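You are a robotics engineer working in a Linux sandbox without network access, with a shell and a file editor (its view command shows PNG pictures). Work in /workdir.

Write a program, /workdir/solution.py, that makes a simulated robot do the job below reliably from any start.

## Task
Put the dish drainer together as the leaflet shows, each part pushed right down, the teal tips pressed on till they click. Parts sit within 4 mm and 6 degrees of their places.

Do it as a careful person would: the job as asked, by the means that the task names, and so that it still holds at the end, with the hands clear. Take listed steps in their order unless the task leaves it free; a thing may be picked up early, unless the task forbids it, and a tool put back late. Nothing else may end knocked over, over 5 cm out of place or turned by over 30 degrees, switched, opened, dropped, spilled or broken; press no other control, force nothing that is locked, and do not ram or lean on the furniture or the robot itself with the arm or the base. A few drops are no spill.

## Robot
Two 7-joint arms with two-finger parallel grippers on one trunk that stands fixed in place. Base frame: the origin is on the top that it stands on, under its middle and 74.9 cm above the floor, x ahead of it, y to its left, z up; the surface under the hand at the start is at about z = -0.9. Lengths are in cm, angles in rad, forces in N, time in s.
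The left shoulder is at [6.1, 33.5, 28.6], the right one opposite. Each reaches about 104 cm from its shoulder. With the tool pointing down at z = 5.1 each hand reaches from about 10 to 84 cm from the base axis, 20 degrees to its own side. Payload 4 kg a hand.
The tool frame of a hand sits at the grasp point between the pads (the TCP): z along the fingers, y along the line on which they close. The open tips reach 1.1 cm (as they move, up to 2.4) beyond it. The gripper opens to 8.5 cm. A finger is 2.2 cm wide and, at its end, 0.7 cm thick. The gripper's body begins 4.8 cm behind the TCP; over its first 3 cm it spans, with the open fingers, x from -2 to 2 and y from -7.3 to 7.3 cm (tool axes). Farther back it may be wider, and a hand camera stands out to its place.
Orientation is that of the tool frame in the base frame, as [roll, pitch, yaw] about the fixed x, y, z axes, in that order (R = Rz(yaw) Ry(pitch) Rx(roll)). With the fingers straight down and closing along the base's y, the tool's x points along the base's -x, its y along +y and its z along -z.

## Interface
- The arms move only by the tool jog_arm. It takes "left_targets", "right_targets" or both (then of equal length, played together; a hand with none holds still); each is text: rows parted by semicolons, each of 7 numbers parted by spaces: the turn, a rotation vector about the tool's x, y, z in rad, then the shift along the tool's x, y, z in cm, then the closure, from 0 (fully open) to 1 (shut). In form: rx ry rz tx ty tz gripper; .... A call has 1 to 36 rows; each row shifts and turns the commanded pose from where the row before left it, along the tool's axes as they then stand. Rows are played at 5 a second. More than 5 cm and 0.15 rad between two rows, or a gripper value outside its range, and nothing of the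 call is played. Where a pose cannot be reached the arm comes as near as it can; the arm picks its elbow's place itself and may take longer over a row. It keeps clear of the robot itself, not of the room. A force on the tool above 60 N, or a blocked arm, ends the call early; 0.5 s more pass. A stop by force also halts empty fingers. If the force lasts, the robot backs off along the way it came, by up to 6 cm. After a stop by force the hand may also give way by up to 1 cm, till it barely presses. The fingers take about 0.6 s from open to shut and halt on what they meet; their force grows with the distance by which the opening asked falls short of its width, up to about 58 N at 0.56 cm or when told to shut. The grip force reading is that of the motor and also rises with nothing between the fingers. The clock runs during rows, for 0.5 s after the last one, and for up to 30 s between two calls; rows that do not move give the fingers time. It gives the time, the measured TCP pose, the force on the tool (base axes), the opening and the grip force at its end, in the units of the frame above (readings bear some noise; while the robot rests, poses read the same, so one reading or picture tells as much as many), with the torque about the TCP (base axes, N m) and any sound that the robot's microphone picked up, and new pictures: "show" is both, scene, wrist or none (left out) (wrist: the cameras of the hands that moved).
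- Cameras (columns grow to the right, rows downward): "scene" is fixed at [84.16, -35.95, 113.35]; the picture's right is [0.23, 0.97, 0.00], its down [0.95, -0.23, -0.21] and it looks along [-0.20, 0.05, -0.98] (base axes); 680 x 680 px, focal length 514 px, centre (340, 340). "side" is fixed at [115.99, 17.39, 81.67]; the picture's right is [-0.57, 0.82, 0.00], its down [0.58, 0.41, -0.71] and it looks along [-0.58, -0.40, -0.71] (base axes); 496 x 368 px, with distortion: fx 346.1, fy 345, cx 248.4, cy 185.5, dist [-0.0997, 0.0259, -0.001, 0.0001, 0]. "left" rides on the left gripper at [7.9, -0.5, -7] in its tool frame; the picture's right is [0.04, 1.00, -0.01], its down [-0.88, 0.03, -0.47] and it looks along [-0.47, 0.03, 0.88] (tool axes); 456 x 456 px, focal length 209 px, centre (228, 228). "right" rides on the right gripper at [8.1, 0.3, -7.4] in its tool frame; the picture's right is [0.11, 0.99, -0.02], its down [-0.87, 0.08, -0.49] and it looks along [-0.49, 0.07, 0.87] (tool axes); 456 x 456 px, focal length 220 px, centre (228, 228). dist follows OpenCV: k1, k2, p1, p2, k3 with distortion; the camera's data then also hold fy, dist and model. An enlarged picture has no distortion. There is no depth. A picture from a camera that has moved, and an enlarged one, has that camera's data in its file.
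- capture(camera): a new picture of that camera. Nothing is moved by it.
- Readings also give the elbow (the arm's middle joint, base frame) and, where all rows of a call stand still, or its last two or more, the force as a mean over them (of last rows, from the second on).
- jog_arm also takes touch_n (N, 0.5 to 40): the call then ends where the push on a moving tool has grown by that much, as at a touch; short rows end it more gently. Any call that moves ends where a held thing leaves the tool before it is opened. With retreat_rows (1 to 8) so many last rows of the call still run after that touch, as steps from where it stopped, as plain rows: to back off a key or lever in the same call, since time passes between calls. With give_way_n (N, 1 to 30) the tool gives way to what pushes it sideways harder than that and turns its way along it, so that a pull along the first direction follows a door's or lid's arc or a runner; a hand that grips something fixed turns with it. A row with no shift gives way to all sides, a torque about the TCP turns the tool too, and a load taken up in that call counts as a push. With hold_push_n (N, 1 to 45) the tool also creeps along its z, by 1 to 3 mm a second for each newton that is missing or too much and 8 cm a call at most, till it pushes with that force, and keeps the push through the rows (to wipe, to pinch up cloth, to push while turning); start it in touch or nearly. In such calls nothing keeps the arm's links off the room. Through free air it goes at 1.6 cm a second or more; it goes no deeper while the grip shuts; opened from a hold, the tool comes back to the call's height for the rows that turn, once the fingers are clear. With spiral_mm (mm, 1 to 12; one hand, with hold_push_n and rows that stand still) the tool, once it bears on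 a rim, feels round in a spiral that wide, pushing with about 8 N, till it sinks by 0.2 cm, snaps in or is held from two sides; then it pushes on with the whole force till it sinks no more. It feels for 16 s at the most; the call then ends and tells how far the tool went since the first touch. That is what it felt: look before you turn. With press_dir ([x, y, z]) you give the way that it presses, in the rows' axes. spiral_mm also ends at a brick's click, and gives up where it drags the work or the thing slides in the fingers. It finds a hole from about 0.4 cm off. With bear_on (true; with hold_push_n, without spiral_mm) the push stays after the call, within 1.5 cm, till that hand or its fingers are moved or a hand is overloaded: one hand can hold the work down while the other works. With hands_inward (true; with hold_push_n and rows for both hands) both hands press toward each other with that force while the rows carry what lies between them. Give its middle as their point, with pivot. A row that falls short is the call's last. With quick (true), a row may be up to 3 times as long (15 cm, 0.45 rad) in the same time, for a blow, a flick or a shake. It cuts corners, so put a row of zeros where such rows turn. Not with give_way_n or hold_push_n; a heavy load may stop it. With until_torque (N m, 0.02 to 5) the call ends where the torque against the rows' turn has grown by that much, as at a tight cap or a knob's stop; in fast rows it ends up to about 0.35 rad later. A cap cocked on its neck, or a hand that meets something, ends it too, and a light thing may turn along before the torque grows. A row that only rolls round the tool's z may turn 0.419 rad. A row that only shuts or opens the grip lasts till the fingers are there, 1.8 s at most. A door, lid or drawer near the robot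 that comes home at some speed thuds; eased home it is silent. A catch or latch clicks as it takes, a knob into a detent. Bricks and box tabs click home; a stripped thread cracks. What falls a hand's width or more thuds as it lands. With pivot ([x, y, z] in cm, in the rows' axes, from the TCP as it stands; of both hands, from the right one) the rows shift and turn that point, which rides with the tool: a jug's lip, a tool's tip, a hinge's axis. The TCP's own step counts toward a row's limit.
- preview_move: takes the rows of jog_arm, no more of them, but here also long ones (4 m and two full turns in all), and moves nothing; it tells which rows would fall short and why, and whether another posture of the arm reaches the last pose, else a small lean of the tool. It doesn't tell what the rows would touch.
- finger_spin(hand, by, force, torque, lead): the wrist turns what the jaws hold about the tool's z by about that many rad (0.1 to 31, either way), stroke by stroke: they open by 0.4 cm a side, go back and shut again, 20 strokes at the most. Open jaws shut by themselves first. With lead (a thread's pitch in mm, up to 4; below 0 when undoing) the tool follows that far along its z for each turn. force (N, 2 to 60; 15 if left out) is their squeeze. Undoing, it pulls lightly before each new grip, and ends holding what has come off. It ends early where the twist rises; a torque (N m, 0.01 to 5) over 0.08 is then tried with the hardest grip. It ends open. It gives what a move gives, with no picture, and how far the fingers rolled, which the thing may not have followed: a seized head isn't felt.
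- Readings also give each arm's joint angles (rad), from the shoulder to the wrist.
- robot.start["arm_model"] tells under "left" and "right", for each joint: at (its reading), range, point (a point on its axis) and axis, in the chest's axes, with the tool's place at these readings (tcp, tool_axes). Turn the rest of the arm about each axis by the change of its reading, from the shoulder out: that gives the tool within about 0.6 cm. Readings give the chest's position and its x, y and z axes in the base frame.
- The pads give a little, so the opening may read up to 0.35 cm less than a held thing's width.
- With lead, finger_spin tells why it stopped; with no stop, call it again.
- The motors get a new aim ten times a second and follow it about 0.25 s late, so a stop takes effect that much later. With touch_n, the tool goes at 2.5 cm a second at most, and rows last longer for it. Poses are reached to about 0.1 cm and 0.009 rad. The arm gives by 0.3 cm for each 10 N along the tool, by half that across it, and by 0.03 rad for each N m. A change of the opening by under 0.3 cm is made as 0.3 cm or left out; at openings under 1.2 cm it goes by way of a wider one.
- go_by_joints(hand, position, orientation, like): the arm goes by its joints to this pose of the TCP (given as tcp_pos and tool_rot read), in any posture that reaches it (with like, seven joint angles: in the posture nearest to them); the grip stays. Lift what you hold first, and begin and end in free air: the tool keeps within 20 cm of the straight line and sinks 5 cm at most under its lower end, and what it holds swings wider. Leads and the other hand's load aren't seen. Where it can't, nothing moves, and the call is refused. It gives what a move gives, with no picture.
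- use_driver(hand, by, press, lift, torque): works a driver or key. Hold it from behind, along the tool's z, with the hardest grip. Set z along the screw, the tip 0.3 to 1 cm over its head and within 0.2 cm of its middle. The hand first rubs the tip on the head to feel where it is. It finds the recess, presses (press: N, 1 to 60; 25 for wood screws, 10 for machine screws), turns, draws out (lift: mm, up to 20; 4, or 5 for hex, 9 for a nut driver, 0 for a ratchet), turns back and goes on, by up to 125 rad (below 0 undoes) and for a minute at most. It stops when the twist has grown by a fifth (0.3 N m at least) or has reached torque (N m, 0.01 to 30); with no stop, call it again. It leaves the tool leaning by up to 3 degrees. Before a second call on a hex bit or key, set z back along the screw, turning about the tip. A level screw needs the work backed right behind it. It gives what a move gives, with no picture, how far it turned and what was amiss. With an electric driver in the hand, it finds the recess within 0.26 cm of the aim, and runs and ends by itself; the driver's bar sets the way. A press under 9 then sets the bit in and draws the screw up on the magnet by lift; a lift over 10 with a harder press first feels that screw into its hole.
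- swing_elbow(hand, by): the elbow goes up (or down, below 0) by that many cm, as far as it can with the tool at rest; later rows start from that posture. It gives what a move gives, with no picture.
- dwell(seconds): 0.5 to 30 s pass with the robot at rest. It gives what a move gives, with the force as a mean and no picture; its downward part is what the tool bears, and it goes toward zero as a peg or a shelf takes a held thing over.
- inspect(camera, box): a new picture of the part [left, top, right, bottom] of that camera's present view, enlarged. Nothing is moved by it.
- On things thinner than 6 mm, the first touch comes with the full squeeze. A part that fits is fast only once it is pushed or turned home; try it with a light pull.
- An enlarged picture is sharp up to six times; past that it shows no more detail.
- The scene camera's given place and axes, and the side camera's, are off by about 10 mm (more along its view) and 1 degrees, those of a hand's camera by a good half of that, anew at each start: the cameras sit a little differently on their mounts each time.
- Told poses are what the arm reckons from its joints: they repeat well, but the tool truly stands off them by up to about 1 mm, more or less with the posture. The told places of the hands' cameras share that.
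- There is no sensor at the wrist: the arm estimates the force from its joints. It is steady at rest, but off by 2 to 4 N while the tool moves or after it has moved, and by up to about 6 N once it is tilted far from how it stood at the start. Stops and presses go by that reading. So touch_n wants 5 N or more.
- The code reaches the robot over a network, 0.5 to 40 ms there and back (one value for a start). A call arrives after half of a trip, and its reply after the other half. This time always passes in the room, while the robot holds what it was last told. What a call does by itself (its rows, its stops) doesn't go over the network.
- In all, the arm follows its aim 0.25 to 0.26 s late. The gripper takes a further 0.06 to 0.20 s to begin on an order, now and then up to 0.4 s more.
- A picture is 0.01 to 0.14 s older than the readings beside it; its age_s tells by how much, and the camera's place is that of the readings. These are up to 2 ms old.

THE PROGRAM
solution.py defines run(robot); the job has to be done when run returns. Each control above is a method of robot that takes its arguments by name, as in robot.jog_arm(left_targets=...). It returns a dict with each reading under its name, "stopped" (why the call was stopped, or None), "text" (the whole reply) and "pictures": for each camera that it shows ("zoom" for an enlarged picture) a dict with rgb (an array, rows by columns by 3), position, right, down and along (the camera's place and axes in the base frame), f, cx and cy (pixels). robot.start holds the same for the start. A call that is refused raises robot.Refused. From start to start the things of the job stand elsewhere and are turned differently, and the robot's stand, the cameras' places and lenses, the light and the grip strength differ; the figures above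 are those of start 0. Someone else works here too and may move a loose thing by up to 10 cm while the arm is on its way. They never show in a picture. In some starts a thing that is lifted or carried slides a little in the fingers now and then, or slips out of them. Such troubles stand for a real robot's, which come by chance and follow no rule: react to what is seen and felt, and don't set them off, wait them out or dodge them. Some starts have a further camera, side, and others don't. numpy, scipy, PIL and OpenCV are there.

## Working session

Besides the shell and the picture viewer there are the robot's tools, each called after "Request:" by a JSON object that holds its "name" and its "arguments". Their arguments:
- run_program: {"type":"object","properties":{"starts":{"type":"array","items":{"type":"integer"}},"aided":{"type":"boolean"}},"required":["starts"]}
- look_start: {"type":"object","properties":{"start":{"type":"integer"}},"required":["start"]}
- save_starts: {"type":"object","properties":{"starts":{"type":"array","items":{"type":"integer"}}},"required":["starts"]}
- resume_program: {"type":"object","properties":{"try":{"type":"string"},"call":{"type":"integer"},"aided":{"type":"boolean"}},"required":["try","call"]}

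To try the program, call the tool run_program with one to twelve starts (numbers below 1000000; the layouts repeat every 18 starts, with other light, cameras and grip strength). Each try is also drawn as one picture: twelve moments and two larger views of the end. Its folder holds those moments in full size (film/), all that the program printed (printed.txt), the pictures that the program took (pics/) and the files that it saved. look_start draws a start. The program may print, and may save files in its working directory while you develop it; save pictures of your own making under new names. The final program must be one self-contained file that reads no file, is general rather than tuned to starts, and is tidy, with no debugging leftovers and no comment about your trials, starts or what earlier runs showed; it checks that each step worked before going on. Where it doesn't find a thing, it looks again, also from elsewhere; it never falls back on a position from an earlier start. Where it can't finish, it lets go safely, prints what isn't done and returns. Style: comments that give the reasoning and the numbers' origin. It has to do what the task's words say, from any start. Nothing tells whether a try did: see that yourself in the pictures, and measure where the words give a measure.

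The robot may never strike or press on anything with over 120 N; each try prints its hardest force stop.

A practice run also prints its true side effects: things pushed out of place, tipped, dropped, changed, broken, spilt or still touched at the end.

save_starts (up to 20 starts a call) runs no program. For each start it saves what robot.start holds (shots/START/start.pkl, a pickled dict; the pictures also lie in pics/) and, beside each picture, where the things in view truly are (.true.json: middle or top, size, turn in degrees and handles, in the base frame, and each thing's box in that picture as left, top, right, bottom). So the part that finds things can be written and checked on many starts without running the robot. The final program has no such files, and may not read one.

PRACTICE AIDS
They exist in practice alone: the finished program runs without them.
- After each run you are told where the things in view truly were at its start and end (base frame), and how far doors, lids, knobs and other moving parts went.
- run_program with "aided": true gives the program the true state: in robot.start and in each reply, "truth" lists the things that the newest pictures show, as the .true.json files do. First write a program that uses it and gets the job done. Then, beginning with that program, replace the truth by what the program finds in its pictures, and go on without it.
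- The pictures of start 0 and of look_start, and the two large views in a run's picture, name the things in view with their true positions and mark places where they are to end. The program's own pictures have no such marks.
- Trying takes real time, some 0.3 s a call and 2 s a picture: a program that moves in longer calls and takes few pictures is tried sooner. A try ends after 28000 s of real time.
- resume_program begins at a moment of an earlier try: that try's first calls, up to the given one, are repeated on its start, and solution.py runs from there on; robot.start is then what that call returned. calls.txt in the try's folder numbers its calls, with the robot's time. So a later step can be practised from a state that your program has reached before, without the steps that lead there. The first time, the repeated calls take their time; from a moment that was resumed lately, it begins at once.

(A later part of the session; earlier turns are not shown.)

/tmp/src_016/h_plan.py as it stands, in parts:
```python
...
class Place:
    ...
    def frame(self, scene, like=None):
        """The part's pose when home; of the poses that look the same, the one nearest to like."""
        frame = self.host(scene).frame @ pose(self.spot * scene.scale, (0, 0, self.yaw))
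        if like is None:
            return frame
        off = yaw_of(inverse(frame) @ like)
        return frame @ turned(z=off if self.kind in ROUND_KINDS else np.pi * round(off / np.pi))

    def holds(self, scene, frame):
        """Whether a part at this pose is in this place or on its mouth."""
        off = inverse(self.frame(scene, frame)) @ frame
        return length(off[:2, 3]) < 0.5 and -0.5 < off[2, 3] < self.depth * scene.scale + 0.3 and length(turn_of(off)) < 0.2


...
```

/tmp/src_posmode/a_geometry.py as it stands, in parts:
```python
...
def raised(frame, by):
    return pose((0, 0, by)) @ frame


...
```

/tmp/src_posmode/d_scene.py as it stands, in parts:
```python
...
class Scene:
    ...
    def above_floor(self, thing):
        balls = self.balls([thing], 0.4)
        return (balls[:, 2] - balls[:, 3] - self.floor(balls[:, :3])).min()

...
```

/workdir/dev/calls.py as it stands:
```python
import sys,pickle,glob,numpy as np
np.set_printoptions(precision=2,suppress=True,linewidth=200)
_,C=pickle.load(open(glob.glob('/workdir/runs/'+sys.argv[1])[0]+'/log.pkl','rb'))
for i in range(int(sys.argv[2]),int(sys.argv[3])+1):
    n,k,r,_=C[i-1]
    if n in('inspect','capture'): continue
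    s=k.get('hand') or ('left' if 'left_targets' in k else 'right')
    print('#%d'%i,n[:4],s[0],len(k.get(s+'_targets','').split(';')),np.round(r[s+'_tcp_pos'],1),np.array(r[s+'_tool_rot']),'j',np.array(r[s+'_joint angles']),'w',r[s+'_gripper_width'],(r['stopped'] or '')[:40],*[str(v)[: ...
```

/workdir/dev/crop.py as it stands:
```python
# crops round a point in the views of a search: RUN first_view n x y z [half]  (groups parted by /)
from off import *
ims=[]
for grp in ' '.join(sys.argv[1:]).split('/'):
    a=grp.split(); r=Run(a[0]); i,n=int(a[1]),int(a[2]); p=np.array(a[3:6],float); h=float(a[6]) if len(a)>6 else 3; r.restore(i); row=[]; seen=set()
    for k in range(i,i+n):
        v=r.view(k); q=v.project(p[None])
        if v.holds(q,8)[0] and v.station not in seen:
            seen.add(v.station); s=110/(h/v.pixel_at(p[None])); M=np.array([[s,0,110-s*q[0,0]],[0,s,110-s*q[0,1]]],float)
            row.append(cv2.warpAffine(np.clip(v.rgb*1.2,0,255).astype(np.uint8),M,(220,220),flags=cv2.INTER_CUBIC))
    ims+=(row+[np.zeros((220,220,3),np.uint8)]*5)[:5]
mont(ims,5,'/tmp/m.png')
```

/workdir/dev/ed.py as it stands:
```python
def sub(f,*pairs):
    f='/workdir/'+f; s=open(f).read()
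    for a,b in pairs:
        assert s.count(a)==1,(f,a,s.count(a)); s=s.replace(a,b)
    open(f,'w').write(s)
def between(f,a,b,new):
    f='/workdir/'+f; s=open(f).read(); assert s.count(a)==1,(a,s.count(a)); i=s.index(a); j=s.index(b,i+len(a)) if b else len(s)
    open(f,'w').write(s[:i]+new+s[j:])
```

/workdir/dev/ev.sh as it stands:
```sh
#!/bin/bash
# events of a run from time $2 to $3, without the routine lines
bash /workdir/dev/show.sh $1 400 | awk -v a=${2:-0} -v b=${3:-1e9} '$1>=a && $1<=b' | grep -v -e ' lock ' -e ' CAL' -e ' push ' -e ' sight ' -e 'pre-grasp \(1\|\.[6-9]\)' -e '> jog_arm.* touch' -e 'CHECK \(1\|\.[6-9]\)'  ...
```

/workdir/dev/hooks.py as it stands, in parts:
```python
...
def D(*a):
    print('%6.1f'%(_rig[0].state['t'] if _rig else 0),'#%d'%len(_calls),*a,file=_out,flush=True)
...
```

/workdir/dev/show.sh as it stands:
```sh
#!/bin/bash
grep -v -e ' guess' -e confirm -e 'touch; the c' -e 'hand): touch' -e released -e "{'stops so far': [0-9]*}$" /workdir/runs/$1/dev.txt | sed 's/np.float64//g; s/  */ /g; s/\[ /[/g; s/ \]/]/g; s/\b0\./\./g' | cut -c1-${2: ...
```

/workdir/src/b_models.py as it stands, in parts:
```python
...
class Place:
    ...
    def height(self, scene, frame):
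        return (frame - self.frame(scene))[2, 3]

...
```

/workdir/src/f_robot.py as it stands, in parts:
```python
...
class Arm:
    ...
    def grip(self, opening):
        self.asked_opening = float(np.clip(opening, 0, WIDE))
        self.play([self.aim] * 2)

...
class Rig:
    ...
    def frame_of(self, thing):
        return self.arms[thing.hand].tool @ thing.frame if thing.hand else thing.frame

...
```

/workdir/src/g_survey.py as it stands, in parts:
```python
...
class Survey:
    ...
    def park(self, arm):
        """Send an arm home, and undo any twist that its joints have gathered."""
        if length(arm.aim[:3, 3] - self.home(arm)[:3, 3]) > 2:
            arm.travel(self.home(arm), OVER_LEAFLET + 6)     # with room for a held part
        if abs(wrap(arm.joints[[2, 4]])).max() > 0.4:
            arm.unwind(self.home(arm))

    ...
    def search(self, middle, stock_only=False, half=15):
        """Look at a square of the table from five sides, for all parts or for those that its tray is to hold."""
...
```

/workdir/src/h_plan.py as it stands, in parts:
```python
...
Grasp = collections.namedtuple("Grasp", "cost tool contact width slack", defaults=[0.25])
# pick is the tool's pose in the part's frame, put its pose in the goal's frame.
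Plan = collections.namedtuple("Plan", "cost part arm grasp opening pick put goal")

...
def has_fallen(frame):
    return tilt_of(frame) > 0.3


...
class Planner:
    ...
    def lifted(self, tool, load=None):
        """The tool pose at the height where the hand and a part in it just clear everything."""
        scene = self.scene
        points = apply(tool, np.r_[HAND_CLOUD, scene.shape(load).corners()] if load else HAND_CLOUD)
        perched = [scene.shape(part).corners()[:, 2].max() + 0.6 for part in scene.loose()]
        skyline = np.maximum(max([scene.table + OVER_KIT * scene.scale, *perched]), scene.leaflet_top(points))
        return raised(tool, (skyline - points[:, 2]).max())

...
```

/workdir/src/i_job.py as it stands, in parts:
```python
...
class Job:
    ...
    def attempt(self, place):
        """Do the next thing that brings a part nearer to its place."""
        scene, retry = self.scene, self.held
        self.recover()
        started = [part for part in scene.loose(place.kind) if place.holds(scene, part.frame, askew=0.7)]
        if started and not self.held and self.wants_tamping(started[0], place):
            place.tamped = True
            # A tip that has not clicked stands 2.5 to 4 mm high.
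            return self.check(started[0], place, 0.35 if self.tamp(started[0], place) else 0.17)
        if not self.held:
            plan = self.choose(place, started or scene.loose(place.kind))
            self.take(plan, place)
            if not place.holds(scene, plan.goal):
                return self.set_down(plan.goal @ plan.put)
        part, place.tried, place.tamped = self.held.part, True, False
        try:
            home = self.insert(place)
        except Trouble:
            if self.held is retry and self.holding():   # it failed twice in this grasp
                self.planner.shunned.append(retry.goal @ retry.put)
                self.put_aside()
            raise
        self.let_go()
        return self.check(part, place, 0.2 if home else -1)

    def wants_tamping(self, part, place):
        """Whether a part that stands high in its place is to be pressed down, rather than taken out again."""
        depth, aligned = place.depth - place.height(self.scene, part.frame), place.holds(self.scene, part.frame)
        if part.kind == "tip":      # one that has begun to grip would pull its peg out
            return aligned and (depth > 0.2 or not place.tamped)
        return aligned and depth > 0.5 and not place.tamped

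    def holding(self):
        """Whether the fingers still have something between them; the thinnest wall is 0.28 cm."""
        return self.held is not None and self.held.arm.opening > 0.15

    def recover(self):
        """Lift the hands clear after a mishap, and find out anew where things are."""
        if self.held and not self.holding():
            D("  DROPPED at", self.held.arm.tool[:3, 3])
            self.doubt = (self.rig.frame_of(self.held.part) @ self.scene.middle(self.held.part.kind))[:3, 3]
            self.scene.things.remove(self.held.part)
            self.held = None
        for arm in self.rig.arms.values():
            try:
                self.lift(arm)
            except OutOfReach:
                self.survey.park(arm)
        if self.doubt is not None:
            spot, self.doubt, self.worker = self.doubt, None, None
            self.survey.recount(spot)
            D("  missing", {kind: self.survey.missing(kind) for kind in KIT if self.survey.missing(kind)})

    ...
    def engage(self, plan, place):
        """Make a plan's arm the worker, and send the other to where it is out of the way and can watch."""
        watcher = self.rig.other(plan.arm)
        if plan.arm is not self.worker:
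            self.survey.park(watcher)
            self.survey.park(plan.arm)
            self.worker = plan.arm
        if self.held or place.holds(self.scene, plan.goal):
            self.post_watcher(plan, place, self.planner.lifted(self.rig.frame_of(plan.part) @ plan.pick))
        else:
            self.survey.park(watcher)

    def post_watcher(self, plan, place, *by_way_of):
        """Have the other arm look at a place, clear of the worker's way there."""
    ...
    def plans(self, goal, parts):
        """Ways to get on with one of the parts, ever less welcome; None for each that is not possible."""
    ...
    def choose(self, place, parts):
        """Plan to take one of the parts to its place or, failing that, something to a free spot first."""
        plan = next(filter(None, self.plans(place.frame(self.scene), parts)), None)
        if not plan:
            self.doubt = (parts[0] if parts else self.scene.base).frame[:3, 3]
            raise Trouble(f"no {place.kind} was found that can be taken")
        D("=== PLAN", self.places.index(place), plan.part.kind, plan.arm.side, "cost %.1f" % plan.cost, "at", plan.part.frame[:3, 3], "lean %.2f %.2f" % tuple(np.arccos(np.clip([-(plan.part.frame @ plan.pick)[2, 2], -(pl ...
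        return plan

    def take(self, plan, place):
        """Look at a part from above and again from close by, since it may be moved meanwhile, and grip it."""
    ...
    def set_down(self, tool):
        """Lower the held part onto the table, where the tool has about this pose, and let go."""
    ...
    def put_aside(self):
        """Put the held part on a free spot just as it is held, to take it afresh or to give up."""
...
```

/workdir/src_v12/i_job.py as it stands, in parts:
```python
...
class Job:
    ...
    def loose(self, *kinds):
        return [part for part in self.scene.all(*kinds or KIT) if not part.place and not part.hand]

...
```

```bash
cd /workdir; for R in $(ls runs | tail -2); do echo $R; K=. python3 dev/strokes.py $R | cut -c1-300; grep "TROUBLE\|STRAIGHTEN\|DROPPED\|REMOVAL\|FOUND" runs/$R/dev.txt | cut -c1-160 | head -20; done
```

```text
029_start43
   0.0 #0 TROUBLE no divider was found that can be taken
 548.0 #43 TROUBLE the holder is not seen where it was
 619.8 #90 TROUBLE the holder is not seen where it was
 658.3 #132 TROUBLE the holder is not seen where it was
 665.6 #134 TROUBLE the right arm stopped in row 21 (right hand): the held thing left the tool; the commanded pose is now the measured one
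 665.6 #134   DROPPED at [ 33.93 -59.06  39.57]
 683.4 #160   FOUND divider 0.98 584 [ 20.756 -69.557  -0.458] up [ 0.001 -1.    -0.001]
 706.9 #165   REMOVAL divider
 706.9 #165 TROUBLE no divider was found that can be taken
 738.6 #196   REMOVAL divider
 738.6 #196 TROUBLE no divider was found that can be taken
 787.8 #238 TROUBLE the right arm stopped in row 14 (right hand): the held thing left the tool; the commanded pose is now the measured one
 803.5 #242 TROUBLE the right arm did not reach its goal
 803.5 #242   DROPPED at [44.42 -3.38 27.09]
1238.5 #525   FOUND divider 0.66 606 [ 30.384 -17.951   1.825] up [0.994 0.112 0.009]
1261.5 #530   REMOVAL divider
1285.8 #543 TROUBLE the fingers missed the divider
1582.9 #727   FOUND divider 0.74 155 [ 38.59  -32.03    0.696] up [ 0.835 -0.548 -0.047]
1623.5 #732   REMOVAL divider
1623.5 #732 TROUBLE no divider was found that can be taken
030_start40
40 13 l.31 1:88 2:82 5:77 8:70 10:63 12:61 15:59 18:44 20:42 22:39 25:34 *28:-6 e0:-3 <-6 15 1>
40 14 l.16 1:91 2:84 5:80 8:77 10:75 12:65 15:60 17:58 20:45 22:43 25:41 27:38 30:34 31:33 *e0:22 <-12 0 0>
1038.8 #93   REMOVAL tip
1063.4 #96 TROUBLE the tip is no longer where it was
1337.5 #349   FOUND tip 0.61 111 [51.477  7.285  9.887] up [ 0.     0.582 -0.813]
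1357.9 #355   REMOVAL tip
1357.9 #355 TROUBLE no tip was found that can be taken
1422.9 #386   REMOVAL tip
1422.9 #386 TROUBLE no tip was found that can be taken
1489.5 #418   REMOVAL tip
1489.5 #418 TROUBLE no tip was found that can be taken
1780.9 #648   FOUND tip 0.63 87 [60.08   4.268  9.573] up [ 0.     0.642 -0.767]
1806.5 #654   REMOVAL tip
1806.5 #654 TROUBLE no tip was found that can be taken
1876.2 #685   REMOVAL tip
1876.2 #685 TROUBLE no tip was found that can be taken
1949.5 #717   REMOVAL tip
1949.5 #717 TROUBLE no tip was found that can be taken
2019.2 #748   REMOVAL tip
2019.2 #748 TROUBLE no tip was found that can be taken
2091.6 #780   REMOVAL tip
2091.6 #780 TROUBLE no tip was found that can be taken
```

```bash
cd /workdir/dev; W=170 bash ev.sh 029_start43 0 560 | head -30; echo; W=170 bash ev.sh 030_start40 1000 1100 | head -30
```

```text
 .0 #0 TROUBLE no divider was found that can be taken
 513.3 #25 SEARCH [40.4, -18.1] 0 20
 513.3 #25 === PLAN 7 divider right cost .1 at [39.3 -8.33 8.26] lean .02 .00 open 2.0 [. . 1.03]
 529.2 #27 lookout 1 [55.7 13.5 32.]
 544.6 #36 gripped .35 of .38 [-.1, -1.5, .3] [-.01 -.03 .00]
 548.0 #43 TROUBLE the holder is not seen where it was

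1014.1 #78 > jog_arm {'hold_push_n': 1, 'press_dir': [-.13, .02, .99]} {'heard': 'snap'}
1014.9 #79 ease .0 [-.03 .02 .22] [-2.0, 2.4, 1.7]
1019.5 #87 RELAY 0
1027.7 #90 SPOT left [38.5 38.0 -.60] .08
1027.7 #90 RELAY 1
1038.8 #93 SPOT right [40.5 -47.9 -.60] .04
1038.8 #93 REMOVAL tip
1038.8 #93 === PLAN 15 tip left cost 1.8 at [53.6 16.9 1.53] lean .00 .00 open 3.1 [-.42 . 1.83]
1063.4 #96 pre-grasp .13 75 [.01 -.00 -.] [-. . -.00]
1063.4 #96 TROUBLE the tip is no longer where it was
1077.6 #121 SEARCH [53.8, 16.3] 28 20
1077.6 #121 gone? tip .1 263 [53.6 16.9 1.53]
```

View /workdir/runs/029_start43/film.png

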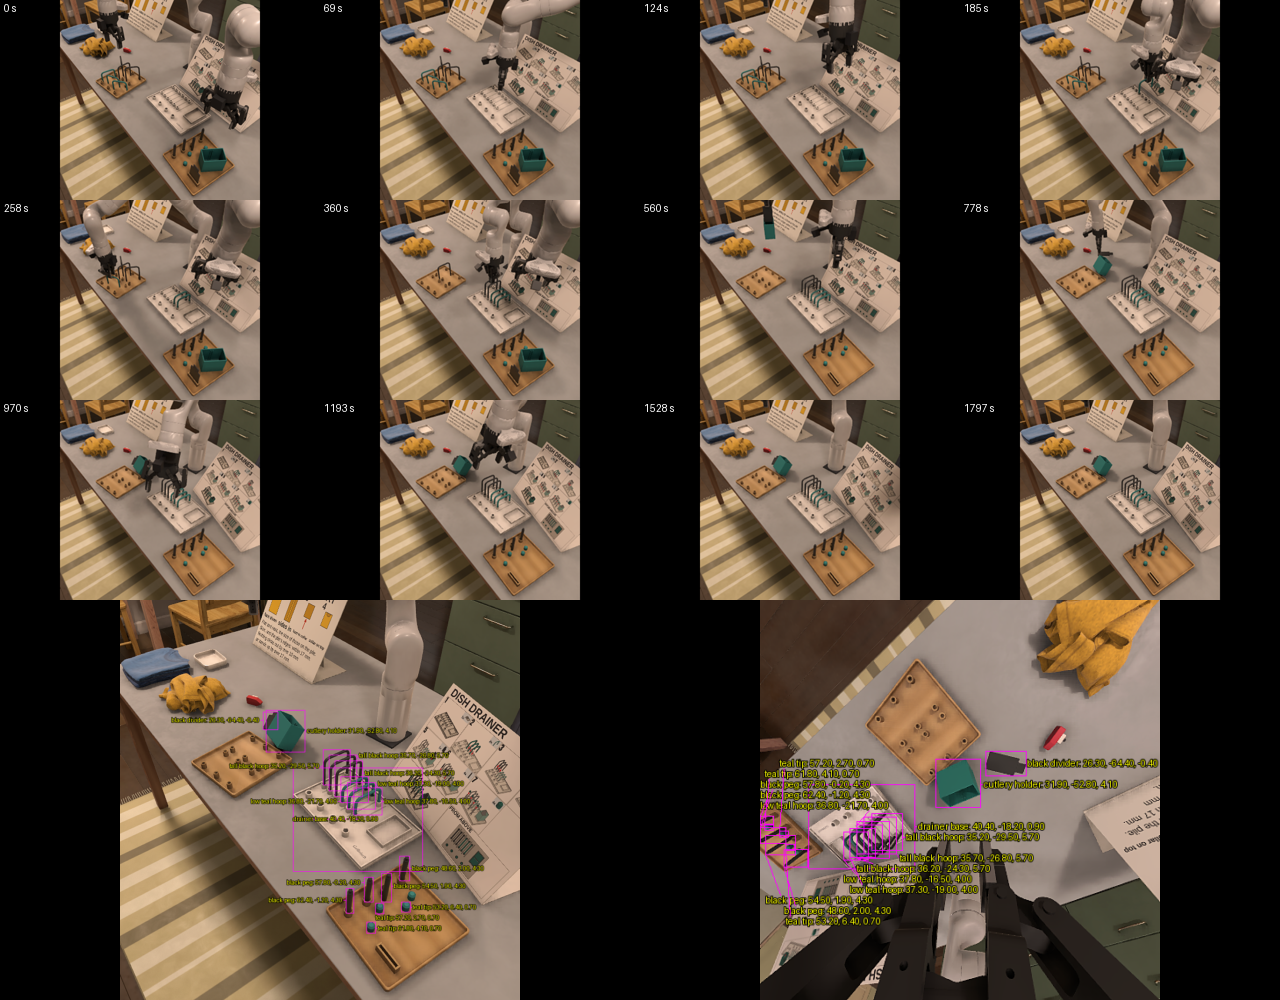

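```bash
cd /workdir/dev; W=170 bash ev.sh 029_start43 665 830 | head -40; python3 calls.py 029_start43 234 243 | cut -c1-200; grep -n "SEARCH" ../runs/030_start40/dev.txt | cut -c1-60 | head -14;  W=170 bash ev.sh 023_start40 868 910 | head
```

```text
 665.6 #134 TROUBLE the right arm stopped in row 21 (right hand): the held thing left the tool; the commanded pose is now the measured one
 665.6 #134 DROPPED at [33.9 -59.0 39.5]
 683.4 #160 SEARCH [33.9, -59.0] 77 20
 683.4 #160 FOUND divider .98 584 [20.7 -69.5 -.45] up [.00 -1. -.00]
 683.4 #160 RELAY 0
 700.5 #162 SPOT right [28. -64.1 -.52] .39
 700.5 #162 RELAY 1
 706.9 #165 SPOT left [42. 27.8 -.52] .12
 706.9 #165 REMOVAL divider
 706.9 #165 TROUBLE no divider was found that can be taken
 728.4 #191 SEARCH [22.0, -69.5] 99 20
 728.4 #191 RELAY 0
 731.4 #193 SPOT right [28. -64.1 -.52] .39
 731.4 #193 RELAY 1
 738.6 #196 SPOT left [42. 27.8 -.52] .12
 738.6 #196 REMOVAL divider
 738.6 #196 TROUBLE no divider was found that can be taken
 762.6 #223 SEARCH [22.0, -69.5] 121 20
 762.6 #223 RELAY 0
 765.6 #225 SPOT right [28. -64.1 -.52] .39
 765.6 #225 === PLAN 7 divider right cost 3.4 at [20.8 -69.5 -.43] lean .00 .00 open 6.2 [. . 2.18]
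 782.0 #235 gripped 4.64 of 4.62 [-1.2, -2.8, 3.6] [.09 -.06 .15]
 787.8 #238 TROUBLE the right arm stopped in row 14 (right hand): the held thing left the tool; the commanded pose is now the measured one
 799.3 #241 swung .6 [1.53 .59 .38 2.29 -1.39 -.87 -2.69] [.02 -.00 .02]
 803.5 #242 > jog_arm {} {'right hand out of reach, approached as far as the arm can': 'row 15 (row 15: joint 6 at its end (1 is at the shoulder); short by .0 cm and .10 
 803.5 #242 TROUBLE the right arm did not reach its goal
 803.5 #242 DROPPED at [44.4 -3.38 27.0]
 810.5 #248 > jog_arm {} {'right hand out of reach, approached as far as the arm can': 'row 11 (row 11: joint 5, 7 at its end (1 is at the shoulder); short by 1.3 cm and 
#234 jog_ r 3 [ 19.8 -68.6   1.4] [-3.14  0.   -0.77] j [-1.18  0.68  0.03  2.07 -0.06  0.4   0.49] w 6.24 
#235 jog_ r 2 [ 19.9 -68.6   1.6] [-3.14 -0.01 -0.77] j [-1.18  0.67  0.03  2.08 -0.06  0.39  0.49] w 4.64 
#236 jog_ r 4 [ 19.9 -68.5   3.9] [-3.14 -0.01 -0.77] j [-1.18  0.61  0.04  2.08 -0.05  0.45  0.49] w 4.64 
#237 jog_ r 5 [ 19.8 -68.5  14.2] [ 3.14 -0.01 -0.77] j [-1.16  0.39  0.06  1.98 -0.04  0.77  0.47] w 4.64 
#238 jog_ r 15 [ 30.5 -61.6  14.1] [-3.14  0.    0.78] j [-1.12  0.41 -0.34  1.97  0.2   0.79  1.45] w 0.72 stopped in row 14 (right hand): the held thud
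#239 jog_ r 36 [40.2 -6.6 14.7] [-2.86  0.69 -2.61] j [ 1.72  0.53  0.89  2.4  -0.9  -0.18 -2.79] w 0.0 
#240 jog_ r 7 [44.5 -3.2 21.3] [-2.75  1.12 -2.73] j [ 1.86  0.72  0.87  2.3  -1.35 -0.55 -2.79] w 0.0 
#241 swin r 1 [44.5 -3.3 21.2] [-2.75  1.12 -2.72] j [ 1.53  0.59  0.39  2.29 -1.39 -0.87 -2.69] w 0.0 
#242 jog_ r 17 [44.4 -3.4 27.1] [-2.56  1.45  2.32] j [ 1.36  1.37  1.08  0.77 -2.86 -2.05 -1.76] w 0.0  row 15 (row 15: joint 6 at its end (1 is at the shoulder); short by 0.0 cm and 0.105 rad)
#243 jog_ r 18 [34.7  4.3 35.6] [3.06 0.25 1.88] j [ 0.94  0.47 -0.23  1.14 -2.81 -1.67 -2.39] w 8.51 
55:1077.6 #121 SEARCH [53.848, 16.325] 28 20
63:1115.2 #146 SEARCH [61.76, 25.892] 48 20
67:1145.5 #172 SEARCH [60.597, -3.972] 68 20
73:1181.5 #198 SEARCH [51.837, 6.879] 88 20
83:1225.1 #223 SEARCH [79.848, 16.325] 108 20
86:1246.6 #248 SEARCH [66.848, 38.842] 128 20
87:1266.3 #273 SEARCH [40.848, 38.842] 148 20
88:1281.5 #298 SEARCH [27.848, 16.325] 168 20
89:1301.2 #324 SEARCH [40.848, -6.192] 188 20
94:1337.5 #349 SEARCH [71.199, -35.757] 208 20
103:1404.1 #381 SEARCH [51.477, 7.285] 230 20
111:1468.8 #412 SEARCH [51.473, 7.289] 252 20
119:1535.8 #444 SEARCH [51.459, 7.263] 274 20
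129:1584.3 #470 SEARCH [60.574, -4.016] 294 20
 881.3 #687 gripped 1.71 of 1.76 [1.4, 3.0, 2.3] [-.04 .00 -.03]
 884.4 #689 TROUBLE the right arm stopped in row 5 (right hand): the held thing left the tool; the commanded pose is now the measured one
 884.4 #689 DROPPED at [57.4 21.2 15.8]
 906.1 #716 SEARCH [57.9, 21.7] 309 20
 906.1 #716 FOUND tip .82 212 [53.6 16.9 1.53] up [. .75 -.65]
 906.1 #716 === PLAN 13 tip left cost 2.3 at [63.4 25.0 -.00] lean .31 .31 open 3.4 [. . 2.14]
```

View /workdir/runs/030_start40/film.png

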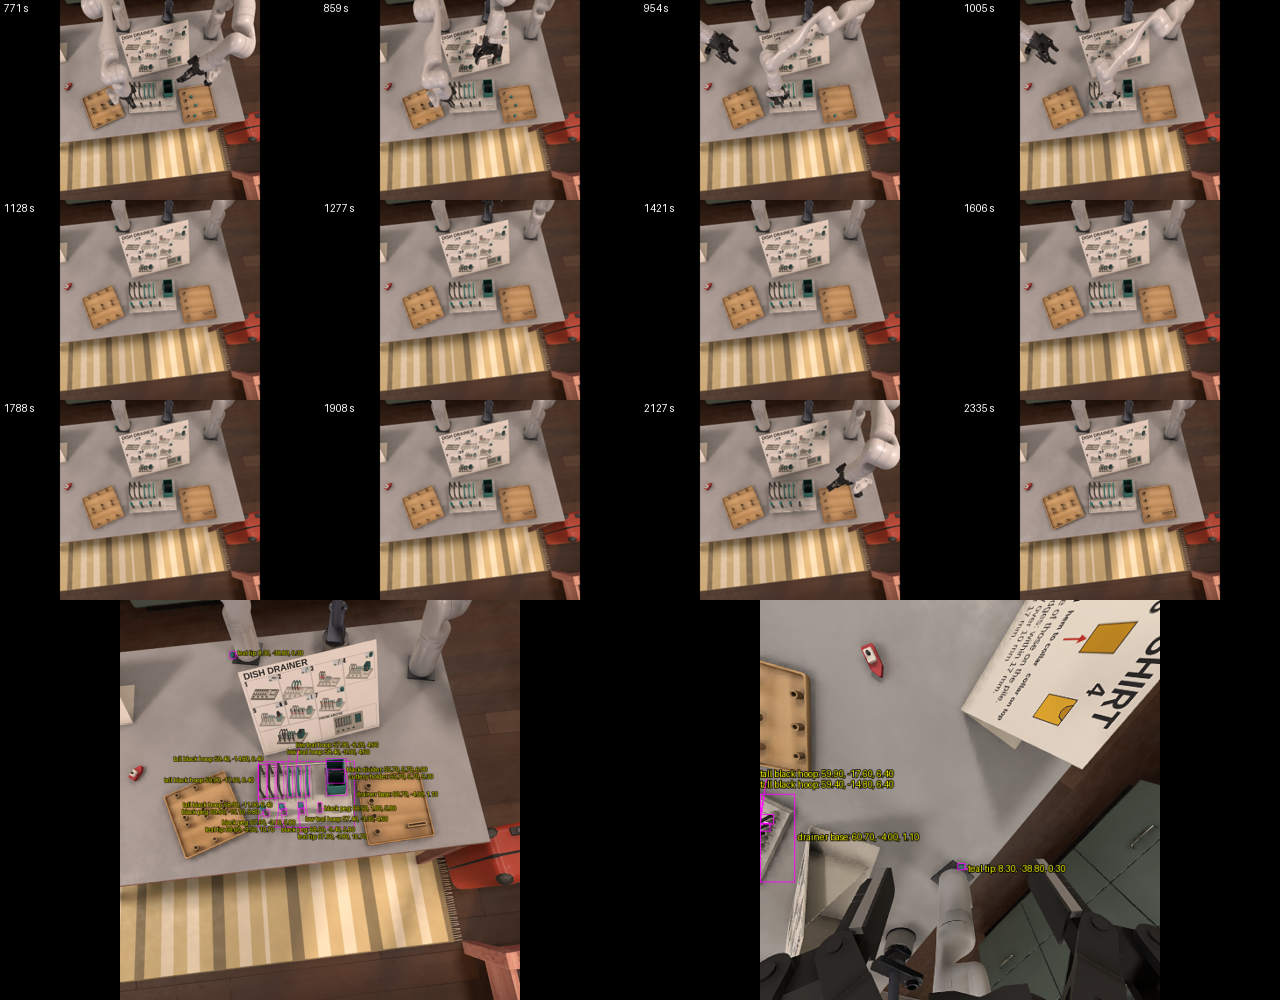

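```bash
cd /workdir/dev && cat > /tmp/e.py <<'E'
from ed import *
between('src/i_job.py','''    def wants_tamping(self''','''    def holding(self)''','''    def wants_tamping(self, part, place):
        """Whether a part that stands high in its place is to be pressed down, rather than taken off again.

        A fit grips from its very mouth, and pulling at the part would lift what it stands in.
        """
        entered = place.height(self.scene, part.frame) < place.depth * self.scene.scale - 0.2
        return place.holds(self.scene, part.frame) and (entered or not place.tamped)

''')
sub('src/i_job.py',
('''        if not self.held:
            plan = self.choose(place, started or scene.loose(place.kind))
            self.take(plan, place)
            if not place.holds(scene, plan.goal):
                return self.set_down(plan.goal @ plan.put)
''','''        if not self.held:
            self.take(self.choose(place, started or scene.loose(place.kind)), place)
        if self.held.detour:
            return self.put_aside() if self.held is retry else self.set_down(self.held.goal @ self.held.put)
'''),
('''        if self.held or place.holds(self.scene, plan.goal):
            self.post_watcher(plan, place, self.planner.lifted(self.rig.frame_of(plan.part) @ plan.pick))
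        else:
            self.survey.park(watcher)
''','''        if plan.detour:
            self.survey.park(watcher)
        else:
            self.post_watcher(plan, place, self.planner.lifted(self.rig.frame_of(plan.part) @ plan.pick))
'''),
('''plan.grasp.contact)
        return plan
''','''plan.grasp.contact)
        return plan._replace(detour=not place.holds(self.scene, plan.goal))
'''),
('''        plan = next(filter(None, self.plans(''','''        for part in parts:      # one that was measured a millimetre too low would leave the fingers no room
            part.frame = raised(part.frame, np.clip(-self.scene.above_floor(part), 0, 0.3 * has_fallen(part.frame)))
        plan = next(filter(None, self.plans('''),
('''        if self.held and not self.holding():
            D("  DROPPED''','''        if self.held:
            self.held.arm.grip(0)   # a stop halts the fingers, even if nothing is left between them
        if self.held and not self.holding():
            D("  DROPPED'''))
sub('src/h_plan.py',('''# pick is the tool's pose in the part's frame, put its pose in the goal's frame.
Plan = collections.namedtuple("Plan", "cost part arm grasp opening pick put goal")''','''# pick is the tool's pose in the part's frame, put its pose in the goal's frame; a detour's goal is a free spot.
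Plan = collections.namedtuple("Plan", "cost part arm grasp opening pick put goal detour", defaults=[False])'''))
E
python3 -c "exec(open('/tmp/e.py').read())"; cd ..; python3 dev/lint.py; cd dev; python3 resume.py 023_start43:397
```

```text
(no output)
```

Request:
{"name": "resume_program", "arguments": {"try": "023_start43", "call": 397}}

```text
start 43: the program ran to its end; ended at 3736 s after 2145 calls; force stops 0; side effects: holder tray tipped; holder tray on the floor; dr peg0 on the floor; dr tip0 on the floor; dr peg1 on the floor; dr tip1 on the floor; picture: runs/031_start43/film.png
truly, at the start (base frame, cm): drainer base middle [40.5, -18.2, 0.9], turned 79.0 degrees; tall black hoop middle [40.9, -60.6, 4.8], turned -33.0 degrees; tall black hoop middle [43.4, -55.1, 4.8], turned -95.0 degrees; tall black hoop middle [41.7, -50.2, 4.8], turned -126.0 degrees; low teal hoop middle [50.6, -60.8, 3.2], turned 75.0 degrees; low teal hoop middle [51.9, -54.9, 3.2], turned 19.0 degrees; low teal hoop middle [51.9, -49.0, 3.2], turned -148.0 degrees; black peg middle [62.4, -1.3, 4.3], turned 36.0 degrees; black peg middle [57.8, -0.2, 4.3], turned -62.0 degrees; black peg middle [54.6, 1.9, 4.3], turned -96.0 degrees; black peg middle [48.6, 2.0, 4.3], turned 177.0 degrees; cutlery holder middle [55.2, 11.5, 3.9], turned 48.0 degrees; black divider middle [64.7, 10.3, 4.9], turned 77.0 degrees; teal tip middle [61.8, 4.1, 0.7], turned -122.0 degrees; teal tip middle [57.3, 2.7, 0.7], turned 143.0 degrees; teal tip middle [53.3, 6.4, 0.7], turned -106.0 degrees
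truly, at the end (base frame, cm): drainer base middle [55.7, 29.6, 0.9], turned 30.0 degrees; tall black hoop middle [46.1, 27.3, 5.7], turned 30.0 degrees; tall black hoop middle [44.1, 26.2, 5.7], turned -150.0 degrees; tall black hoop middle [48.4, 28.6, 5.7], turned -150.0 degrees; low teal hoop middle [55.3, 32.6, 4.1], turned 31.0 degrees; low teal hoop middle [50.7, 29.9, 4.0], turned 31.0 degrees; low teal hoop middle [53.0, 31.3, 4.0], turned -150.0 degrees; black peg middle [93.9, -7.2, -73.4], turned 102.0 degrees; black peg middle [91.7, 13.8, -73.4], turned 11.0 degrees; black peg middle [110.4, 27.8, -73.5], turned 3.0 degrees; black peg middle [107.2, -50.7, -74.0], turned -98.0 degrees; cutlery holder middle [37.2, 16.4, 2.1], turned -168.0 degrees; black divider middle [40.6, 85.4, -74.4], turned 147.0 degrees; hoop tray middle [46.9, -54.8, 0.5], turned 90.0 degrees; toy boat middle [23.2, -76.8, 0.7], turned 108.0 degrees
Trying anew, as no divider was found that can be taken.
Trying anew, as the divider does not stand in its place.
Trying anew, as the left arm did not reach its goal.
Trying anew, as no divider was found that can be taken.
Trying anew, as the divider is no longer where it was.
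Trying anew, as the right arm stopped in row 4 (right hand): the held thing left the tool; the commanded pose is now the measured one.
Trying anew, as the holder is not seen where it was.
Trying anew, as the holder is not seen where it was.
Trying anew, as the left arm stopped in row 4 (left hand): the held thing left the tool; the commanded pose is now the measured one.
Trying anew, as the holder is not seen where it was.
Giving up, as a divider could not be fitted.
Not fitted: 1 x divider, 4 x peg, 4 x tip
```

```bash
cd /workdir; for R in $(ls runs | tail -1); do echo $R; K=. python3 dev/strokes.py $R | cut -c1-300; grep "TROUBLE\|STRAIGHTEN\|DROPPED\|REMOVAL\|FOUND" runs/$R/dev.txt | cut -c1-160 | head -20; done
```

```text
031_start43
43 7 Tr 7:690 7:684 14:677 21:673 28:672 35:667 42:660 44:658 e0:686 <607 34 5 C0.53>
43 7 Tr 5:460 7:459 14:459 21:457 28:457 35:456 42:455 44:454 e0:466 <-14 10 3 C0.16>
   0.0 #0 TROUBLE no divider was found that can be taken
 581.3 #73 TROUBLE the divider does not stand in its place
1012.1 #354   FOUND divider 0.56 756 [ 26.794 -13.497   1.834] up [-0.905  0.288  0.315]
1053.9 #364 TROUBLE the left arm did not reach its goal
1357.6 #546   FOUND divider 0.67 195 [ 32.185 -24.013  -0.194] up [0.    0.003 1.   ]
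1384.0 #551   REMOVAL divider
1384.0 #551 TROUBLE no divider was found that can be taken
1727.4 #778   FOUND divider 0.51 483 [ 29.47  -19.773   1.7  ] up [ 0.942 -0.33  -0.055]
1765.8 #784   REMOVAL divider
1778.1 #787 TROUBLE the divider is no longer where it was
2147.7 #1039   FOUND divider 0.6 524 [33.382 -4.041  1.018] up [ 0.988 -0.147  0.043]
2184.8 #1045   REMOVAL divider
2207.6 #1056 TROUBLE the right arm stopped in row 4 (right hand): the held thing left the tool; the commanded pose is now the measured one
2208.5 #1057   DROPPED at [ 31.4  -12.89   5.86]
2479.9 #1239   FOUND divider 0.78 417 [39.923 -8.548  8.518] up [0.025 0.1   0.995]
2511.8 #1256 TROUBLE the holder is not seen where it was
2599.9 #1312 TROUBLE the holder is not seen where it was
2926.7 #1567   FOUND peg 0.51 336 [ 24.48  -20.597   8.226] up [-0.  0. -1.]
2951.0 #1577 TROUBLE the left arm stopped in row 4 (left hand): the held thing left the tool; the commanded pose is now the measured one
2951.9 #1578   DROPPED at [ 41.82 -10.41  12.38]
```

```bash
cd /workdir/dev; grep "CHECK\|=== " ../runs/031_start43/dev.txt | cut -c1-150 | head -20; W=170 bash ev.sh 031_start43 2479 2620 | head -20; python3 crop.py 031_start43 0 20 39.3 -8.33 9.5 6
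```

```text
 513.3 #25 === TAMP 7 divider right
 534.7 #32   CHECK 0.91 0 [0.005 0.074 7.22 ] tilt 0.024 divider base [ 40.433 -18.164  -0.552]
 556.5 #50   CHECK 0.53 0 [0.185 0.291 6.076] tilt 0.055 divider base [ 40.417 -18.198  -0.57 ]
 556.5 #50 === TAMP 7 divider right
 559.9 #55   CHECK 0.39 0 [0.045 0.228 3.796] tilt 0.044 divider base [ 40.41  -18.211  -0.543]
 581.3 #73   CHECK 0.16 0 [-0.085 -0.057 -0.145] tilt 0.031 divider base [ 40.418 -18.215  -0.58 ]
1037.7 #359 === PLAN 7 divider left cost 14.2 at [ 26.794 -13.497   1.834] lean 0.53 0.77 open 2.0 [0.    0.    1.037]
1765.8 #784 === PLAN 7 divider right cost 15.2 at [ 29.47  -19.773   1.801] lean 0.53 0.53 open 2.0 [0.    0.    2.437]
2184.8 #1045 === PLAN 7 divider right cost 8.9 at [33.382 -4.041  1.318] lean 0.15 0.15 open 2.0 [0.    0.    1.937]
2479.9 #1239 === PLAN 7 divider right cost 0.4 at [39.923 -8.548  8.518] lean 0.10 0.02 open 2.0 [0.    0.    1.037]
2926.7 #1567 === PLAN 7 divider left cost 0.8 at [ 41.834 -10.476  -0.221] lean 0.01 0.04 open 2.0 [0.    0.    1.037]
3315.7 #1837 === PLAN 7 divider right cost 2.3 at [ 41.532 -10.146  -0.403] lean 0.00 0.00 open 6.2 [0.   0.   2.18]
3650.9 #2111 === PLAN 7 divider left cost 5.9 at [ 47.781 -23.277  -0.183] lean 0.94 0.64 open 4.2 [-1.1    0.     2.405]
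2479.9 #1239 SEARCH [22.0, -8.95] 907 20
2479.9 #1239 FOUND divider .78 417 [39.9 -8.54 8.51] up [.02 .1 .99]
2479.9 #1239 === PLAN 7 divider right cost .4 at [39.9 -8.54 8.51] lean .10 .02 open 2.0 [. . 1.03]
2492.9 #1240 lookout 1 [56.0 13.2 32.]
2508.5 #1249 gripped .35 of .38 [-.1, -1.0, -1.8] [.01 -.01 .00]
2511.8 #1256 TROUBLE the holder is not seen where it was
2534.1 #1283 SEARCH [39.7, -8.79] 933 20
2545.4 #1285 lookout 1 [52.8 2.89 32.]
2554.6 #1287 lookout 0 [56.0 13.1 32.]
2556.1 #1290 BASE refound .76 [4.12 22.3 .00] -.29
2561.9 #1291 lookout 0 [40.1 40.0 32.]
2564.1 #1294 BASE refound .71 [8.75 21.8 .01] -.40
2569.8 #1297 BASE refound .89 [2.02 3.76 .01] -.14
2581.9 #1303 SPOT right [41.7 -10.3 -.54] .1
2594.2 #1307 set down .11
2599.9 #1312 TROUBLE the holder is not seen where it was
2614.3 #1337 SEARCH [41.7, -10.3] 962 20
2614.3 #1337 gone? peg .0 261 [48.5 1.97 -.15]
2614.3 #1337 gone? peg .0 266 [54.5 1.95 -.10]
2614.3 #1337 gone? peg .0 124 [57.8 -.11 -.13]
```

View /tmp/m.png

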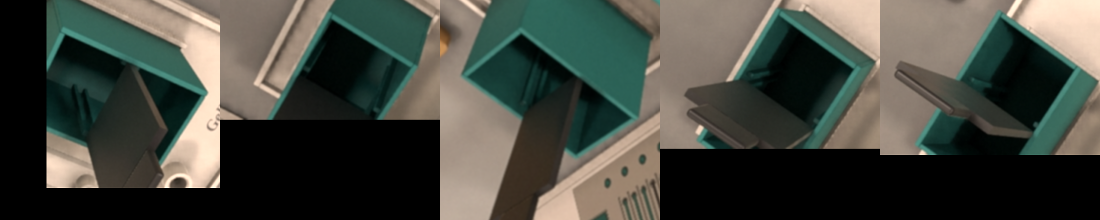

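```bash
cd /workdir; cat > dev/found.py <<'E'
import glob,re,numpy as np
for d in sorted(glob.glob('/workdir/runs/*/dev.txt')):
    L=open(d).read().split('\n'); out=[]
    for i,l in enumerate(L):
        m=re.search(r'FOUND (.*?) (\d\.\d+) (\d+) \[([^\]]*)\]',l)
        if m and 'tray' not in m[1]:
            p=np.array(m[4].split(),float); res='?'; on=False
            for k in L[i+1:]:
                q=re.search(r'=== (PLAN) \d+ (.*?) (left|right).* at \[([^\]]*)\]',k)
                if q: on=q[2]==m[1] and np.linalg.norm(np.array(q[4].split(),float)-p)<1
                g=re.search(r'gripped (\S+) of (\S+)',k)
                if on and g: res='OK' if abs(float(g[1])-float(g[2]))<.25 else 'miss'; break
                if on and 'TROUBLE' in k: res='T'; on=False
            out.append('%s %s/%s z%.0f %s'%(m[1][:5],m[2],m[3],p[2],res))
    if out: print(d.split('/')[-2],'; '.join(out))
E
python3 dev/found.py | cut -c1-420
```

```text
015_start7 holde 0.76/980 z3 OK; divid 0.87/596 z2 OK; peg 0.97/403 z0 OK; divid 0.71/85 z8 T; divid 0.87/484 z2 OK; peg 0.85/416 z0 OK; peg 0.8/109 z1 T; peg 1.0/32 z0 T; peg 0.87/68 z1 T; peg 0.94/52 z2 T; tip 0.8/190 z0 ?; tip 0.82/185 z1 OK
015_start9 peg 0.96/453 z0 OK; peg 0.85/33 z8 ?; peg 0.98/458 z1 T; peg 0.94/414 z2 OK; peg 0.96/406 z0 OK; tip 0.73/33 z1 ?; tip 0.82/262 z0 OK; tip 0.86/256 z1 OK; tip 0.77/192 z0 ?; tip 0.83/397 z0 OK
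016_start29 tip 0.73/230 z2 ?; tip 0.54/219 z3 T; tip 0.64/109 z3 miss; tip 0.54/177 z3 T; tip 0.56/186 z3 miss; tip 0.67/114 z4 miss; tip 0.53/92 z3 miss; tip 0.61/132 z5 T
016_start30 peg 0.98/254 z-0 OK; peg 0.99/365 z1 OK; peg 1.0/531 z-0 OK; peg 1.0/524 z-0 OK; peg 1.0/540 z-0 OK; peg 1.0/528 z-0 OK; peg 0.98/605 z-0 OK
016_start31 tip 0.76/200 z1 ?
018_start19 tip 0.57/151 z3 miss; tip 0.86/200 z1 ?; tip 0.87/188 z0 OK
018_start28 peg 1.0/405 z0 OK; tip 0.65/188 z-0 miss; tip 0.56/145 z3 T; tip 0.7/99 z5 miss; tip 0.65/109 z3 T; tip 0.65/141 z5 T; tip 0.66/100 z3 T; tip 0.61/155 z3 T; tip 0.66/89 z3 T; tip 0.63/148 z5 T; tip 0.65/89 z6 T; tip 0.59/119 z4 T; tip 0.81/157 z3 OK
018_start35 tip 0.85/213 z2 ?; tip 0.56/236 z3 miss; tip 0.87/206 z2 ?; tip 0.95/163 z0 OK; tip 0.86/172 z2 ?
023_start38 peg 0.99/541 z-0 OK
023_start39 peg 0.95/346 z0 OK
023_start40 tip 0.82/212 z2 ?
023_start42 tip 0.9/200 z2 ?; tip 0.92/150 z1 OK
023_start43 divid 0.65/575 z1 miss; divid 0.51/710 z-0 miss; divid 0.54/305 z1 T; divid 0.57/576 z1 ?; divid 0.54/802 z-0 miss; divid 0.55/324 z2 miss; divid 0.56/853 z-0 miss; divid 0.62/157 z-0 ?; divid 0.54/738 z7 T; divid 0.56/745 z2 ?
023_start46 tip 0.88/181 z2 ?
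025_start40 tip 0.76/288 z0 ?
029_start43 divid 0.98/584 z-0 OK; divid 0.66/606 z2 miss; divid 0.74/155 z1 ?; divid 0.68/430 z-0 miss
030_start40 tip 0.61/111 z10 ?; tip 0.63/87 z10 ?
031_start43 divid 0.56/756 z2 T; divid 0.67/195 z-0 ?; divid 0.51/483 z2 T; divid 0.6/524 z1 OK; divid 0.78/417 z9 OK; peg 0.51/336 z8 ?; divid 0.97/772 z-0 OK; peg 0.52/366 z-0 ?; peg 0.53/196 z0 ?
```

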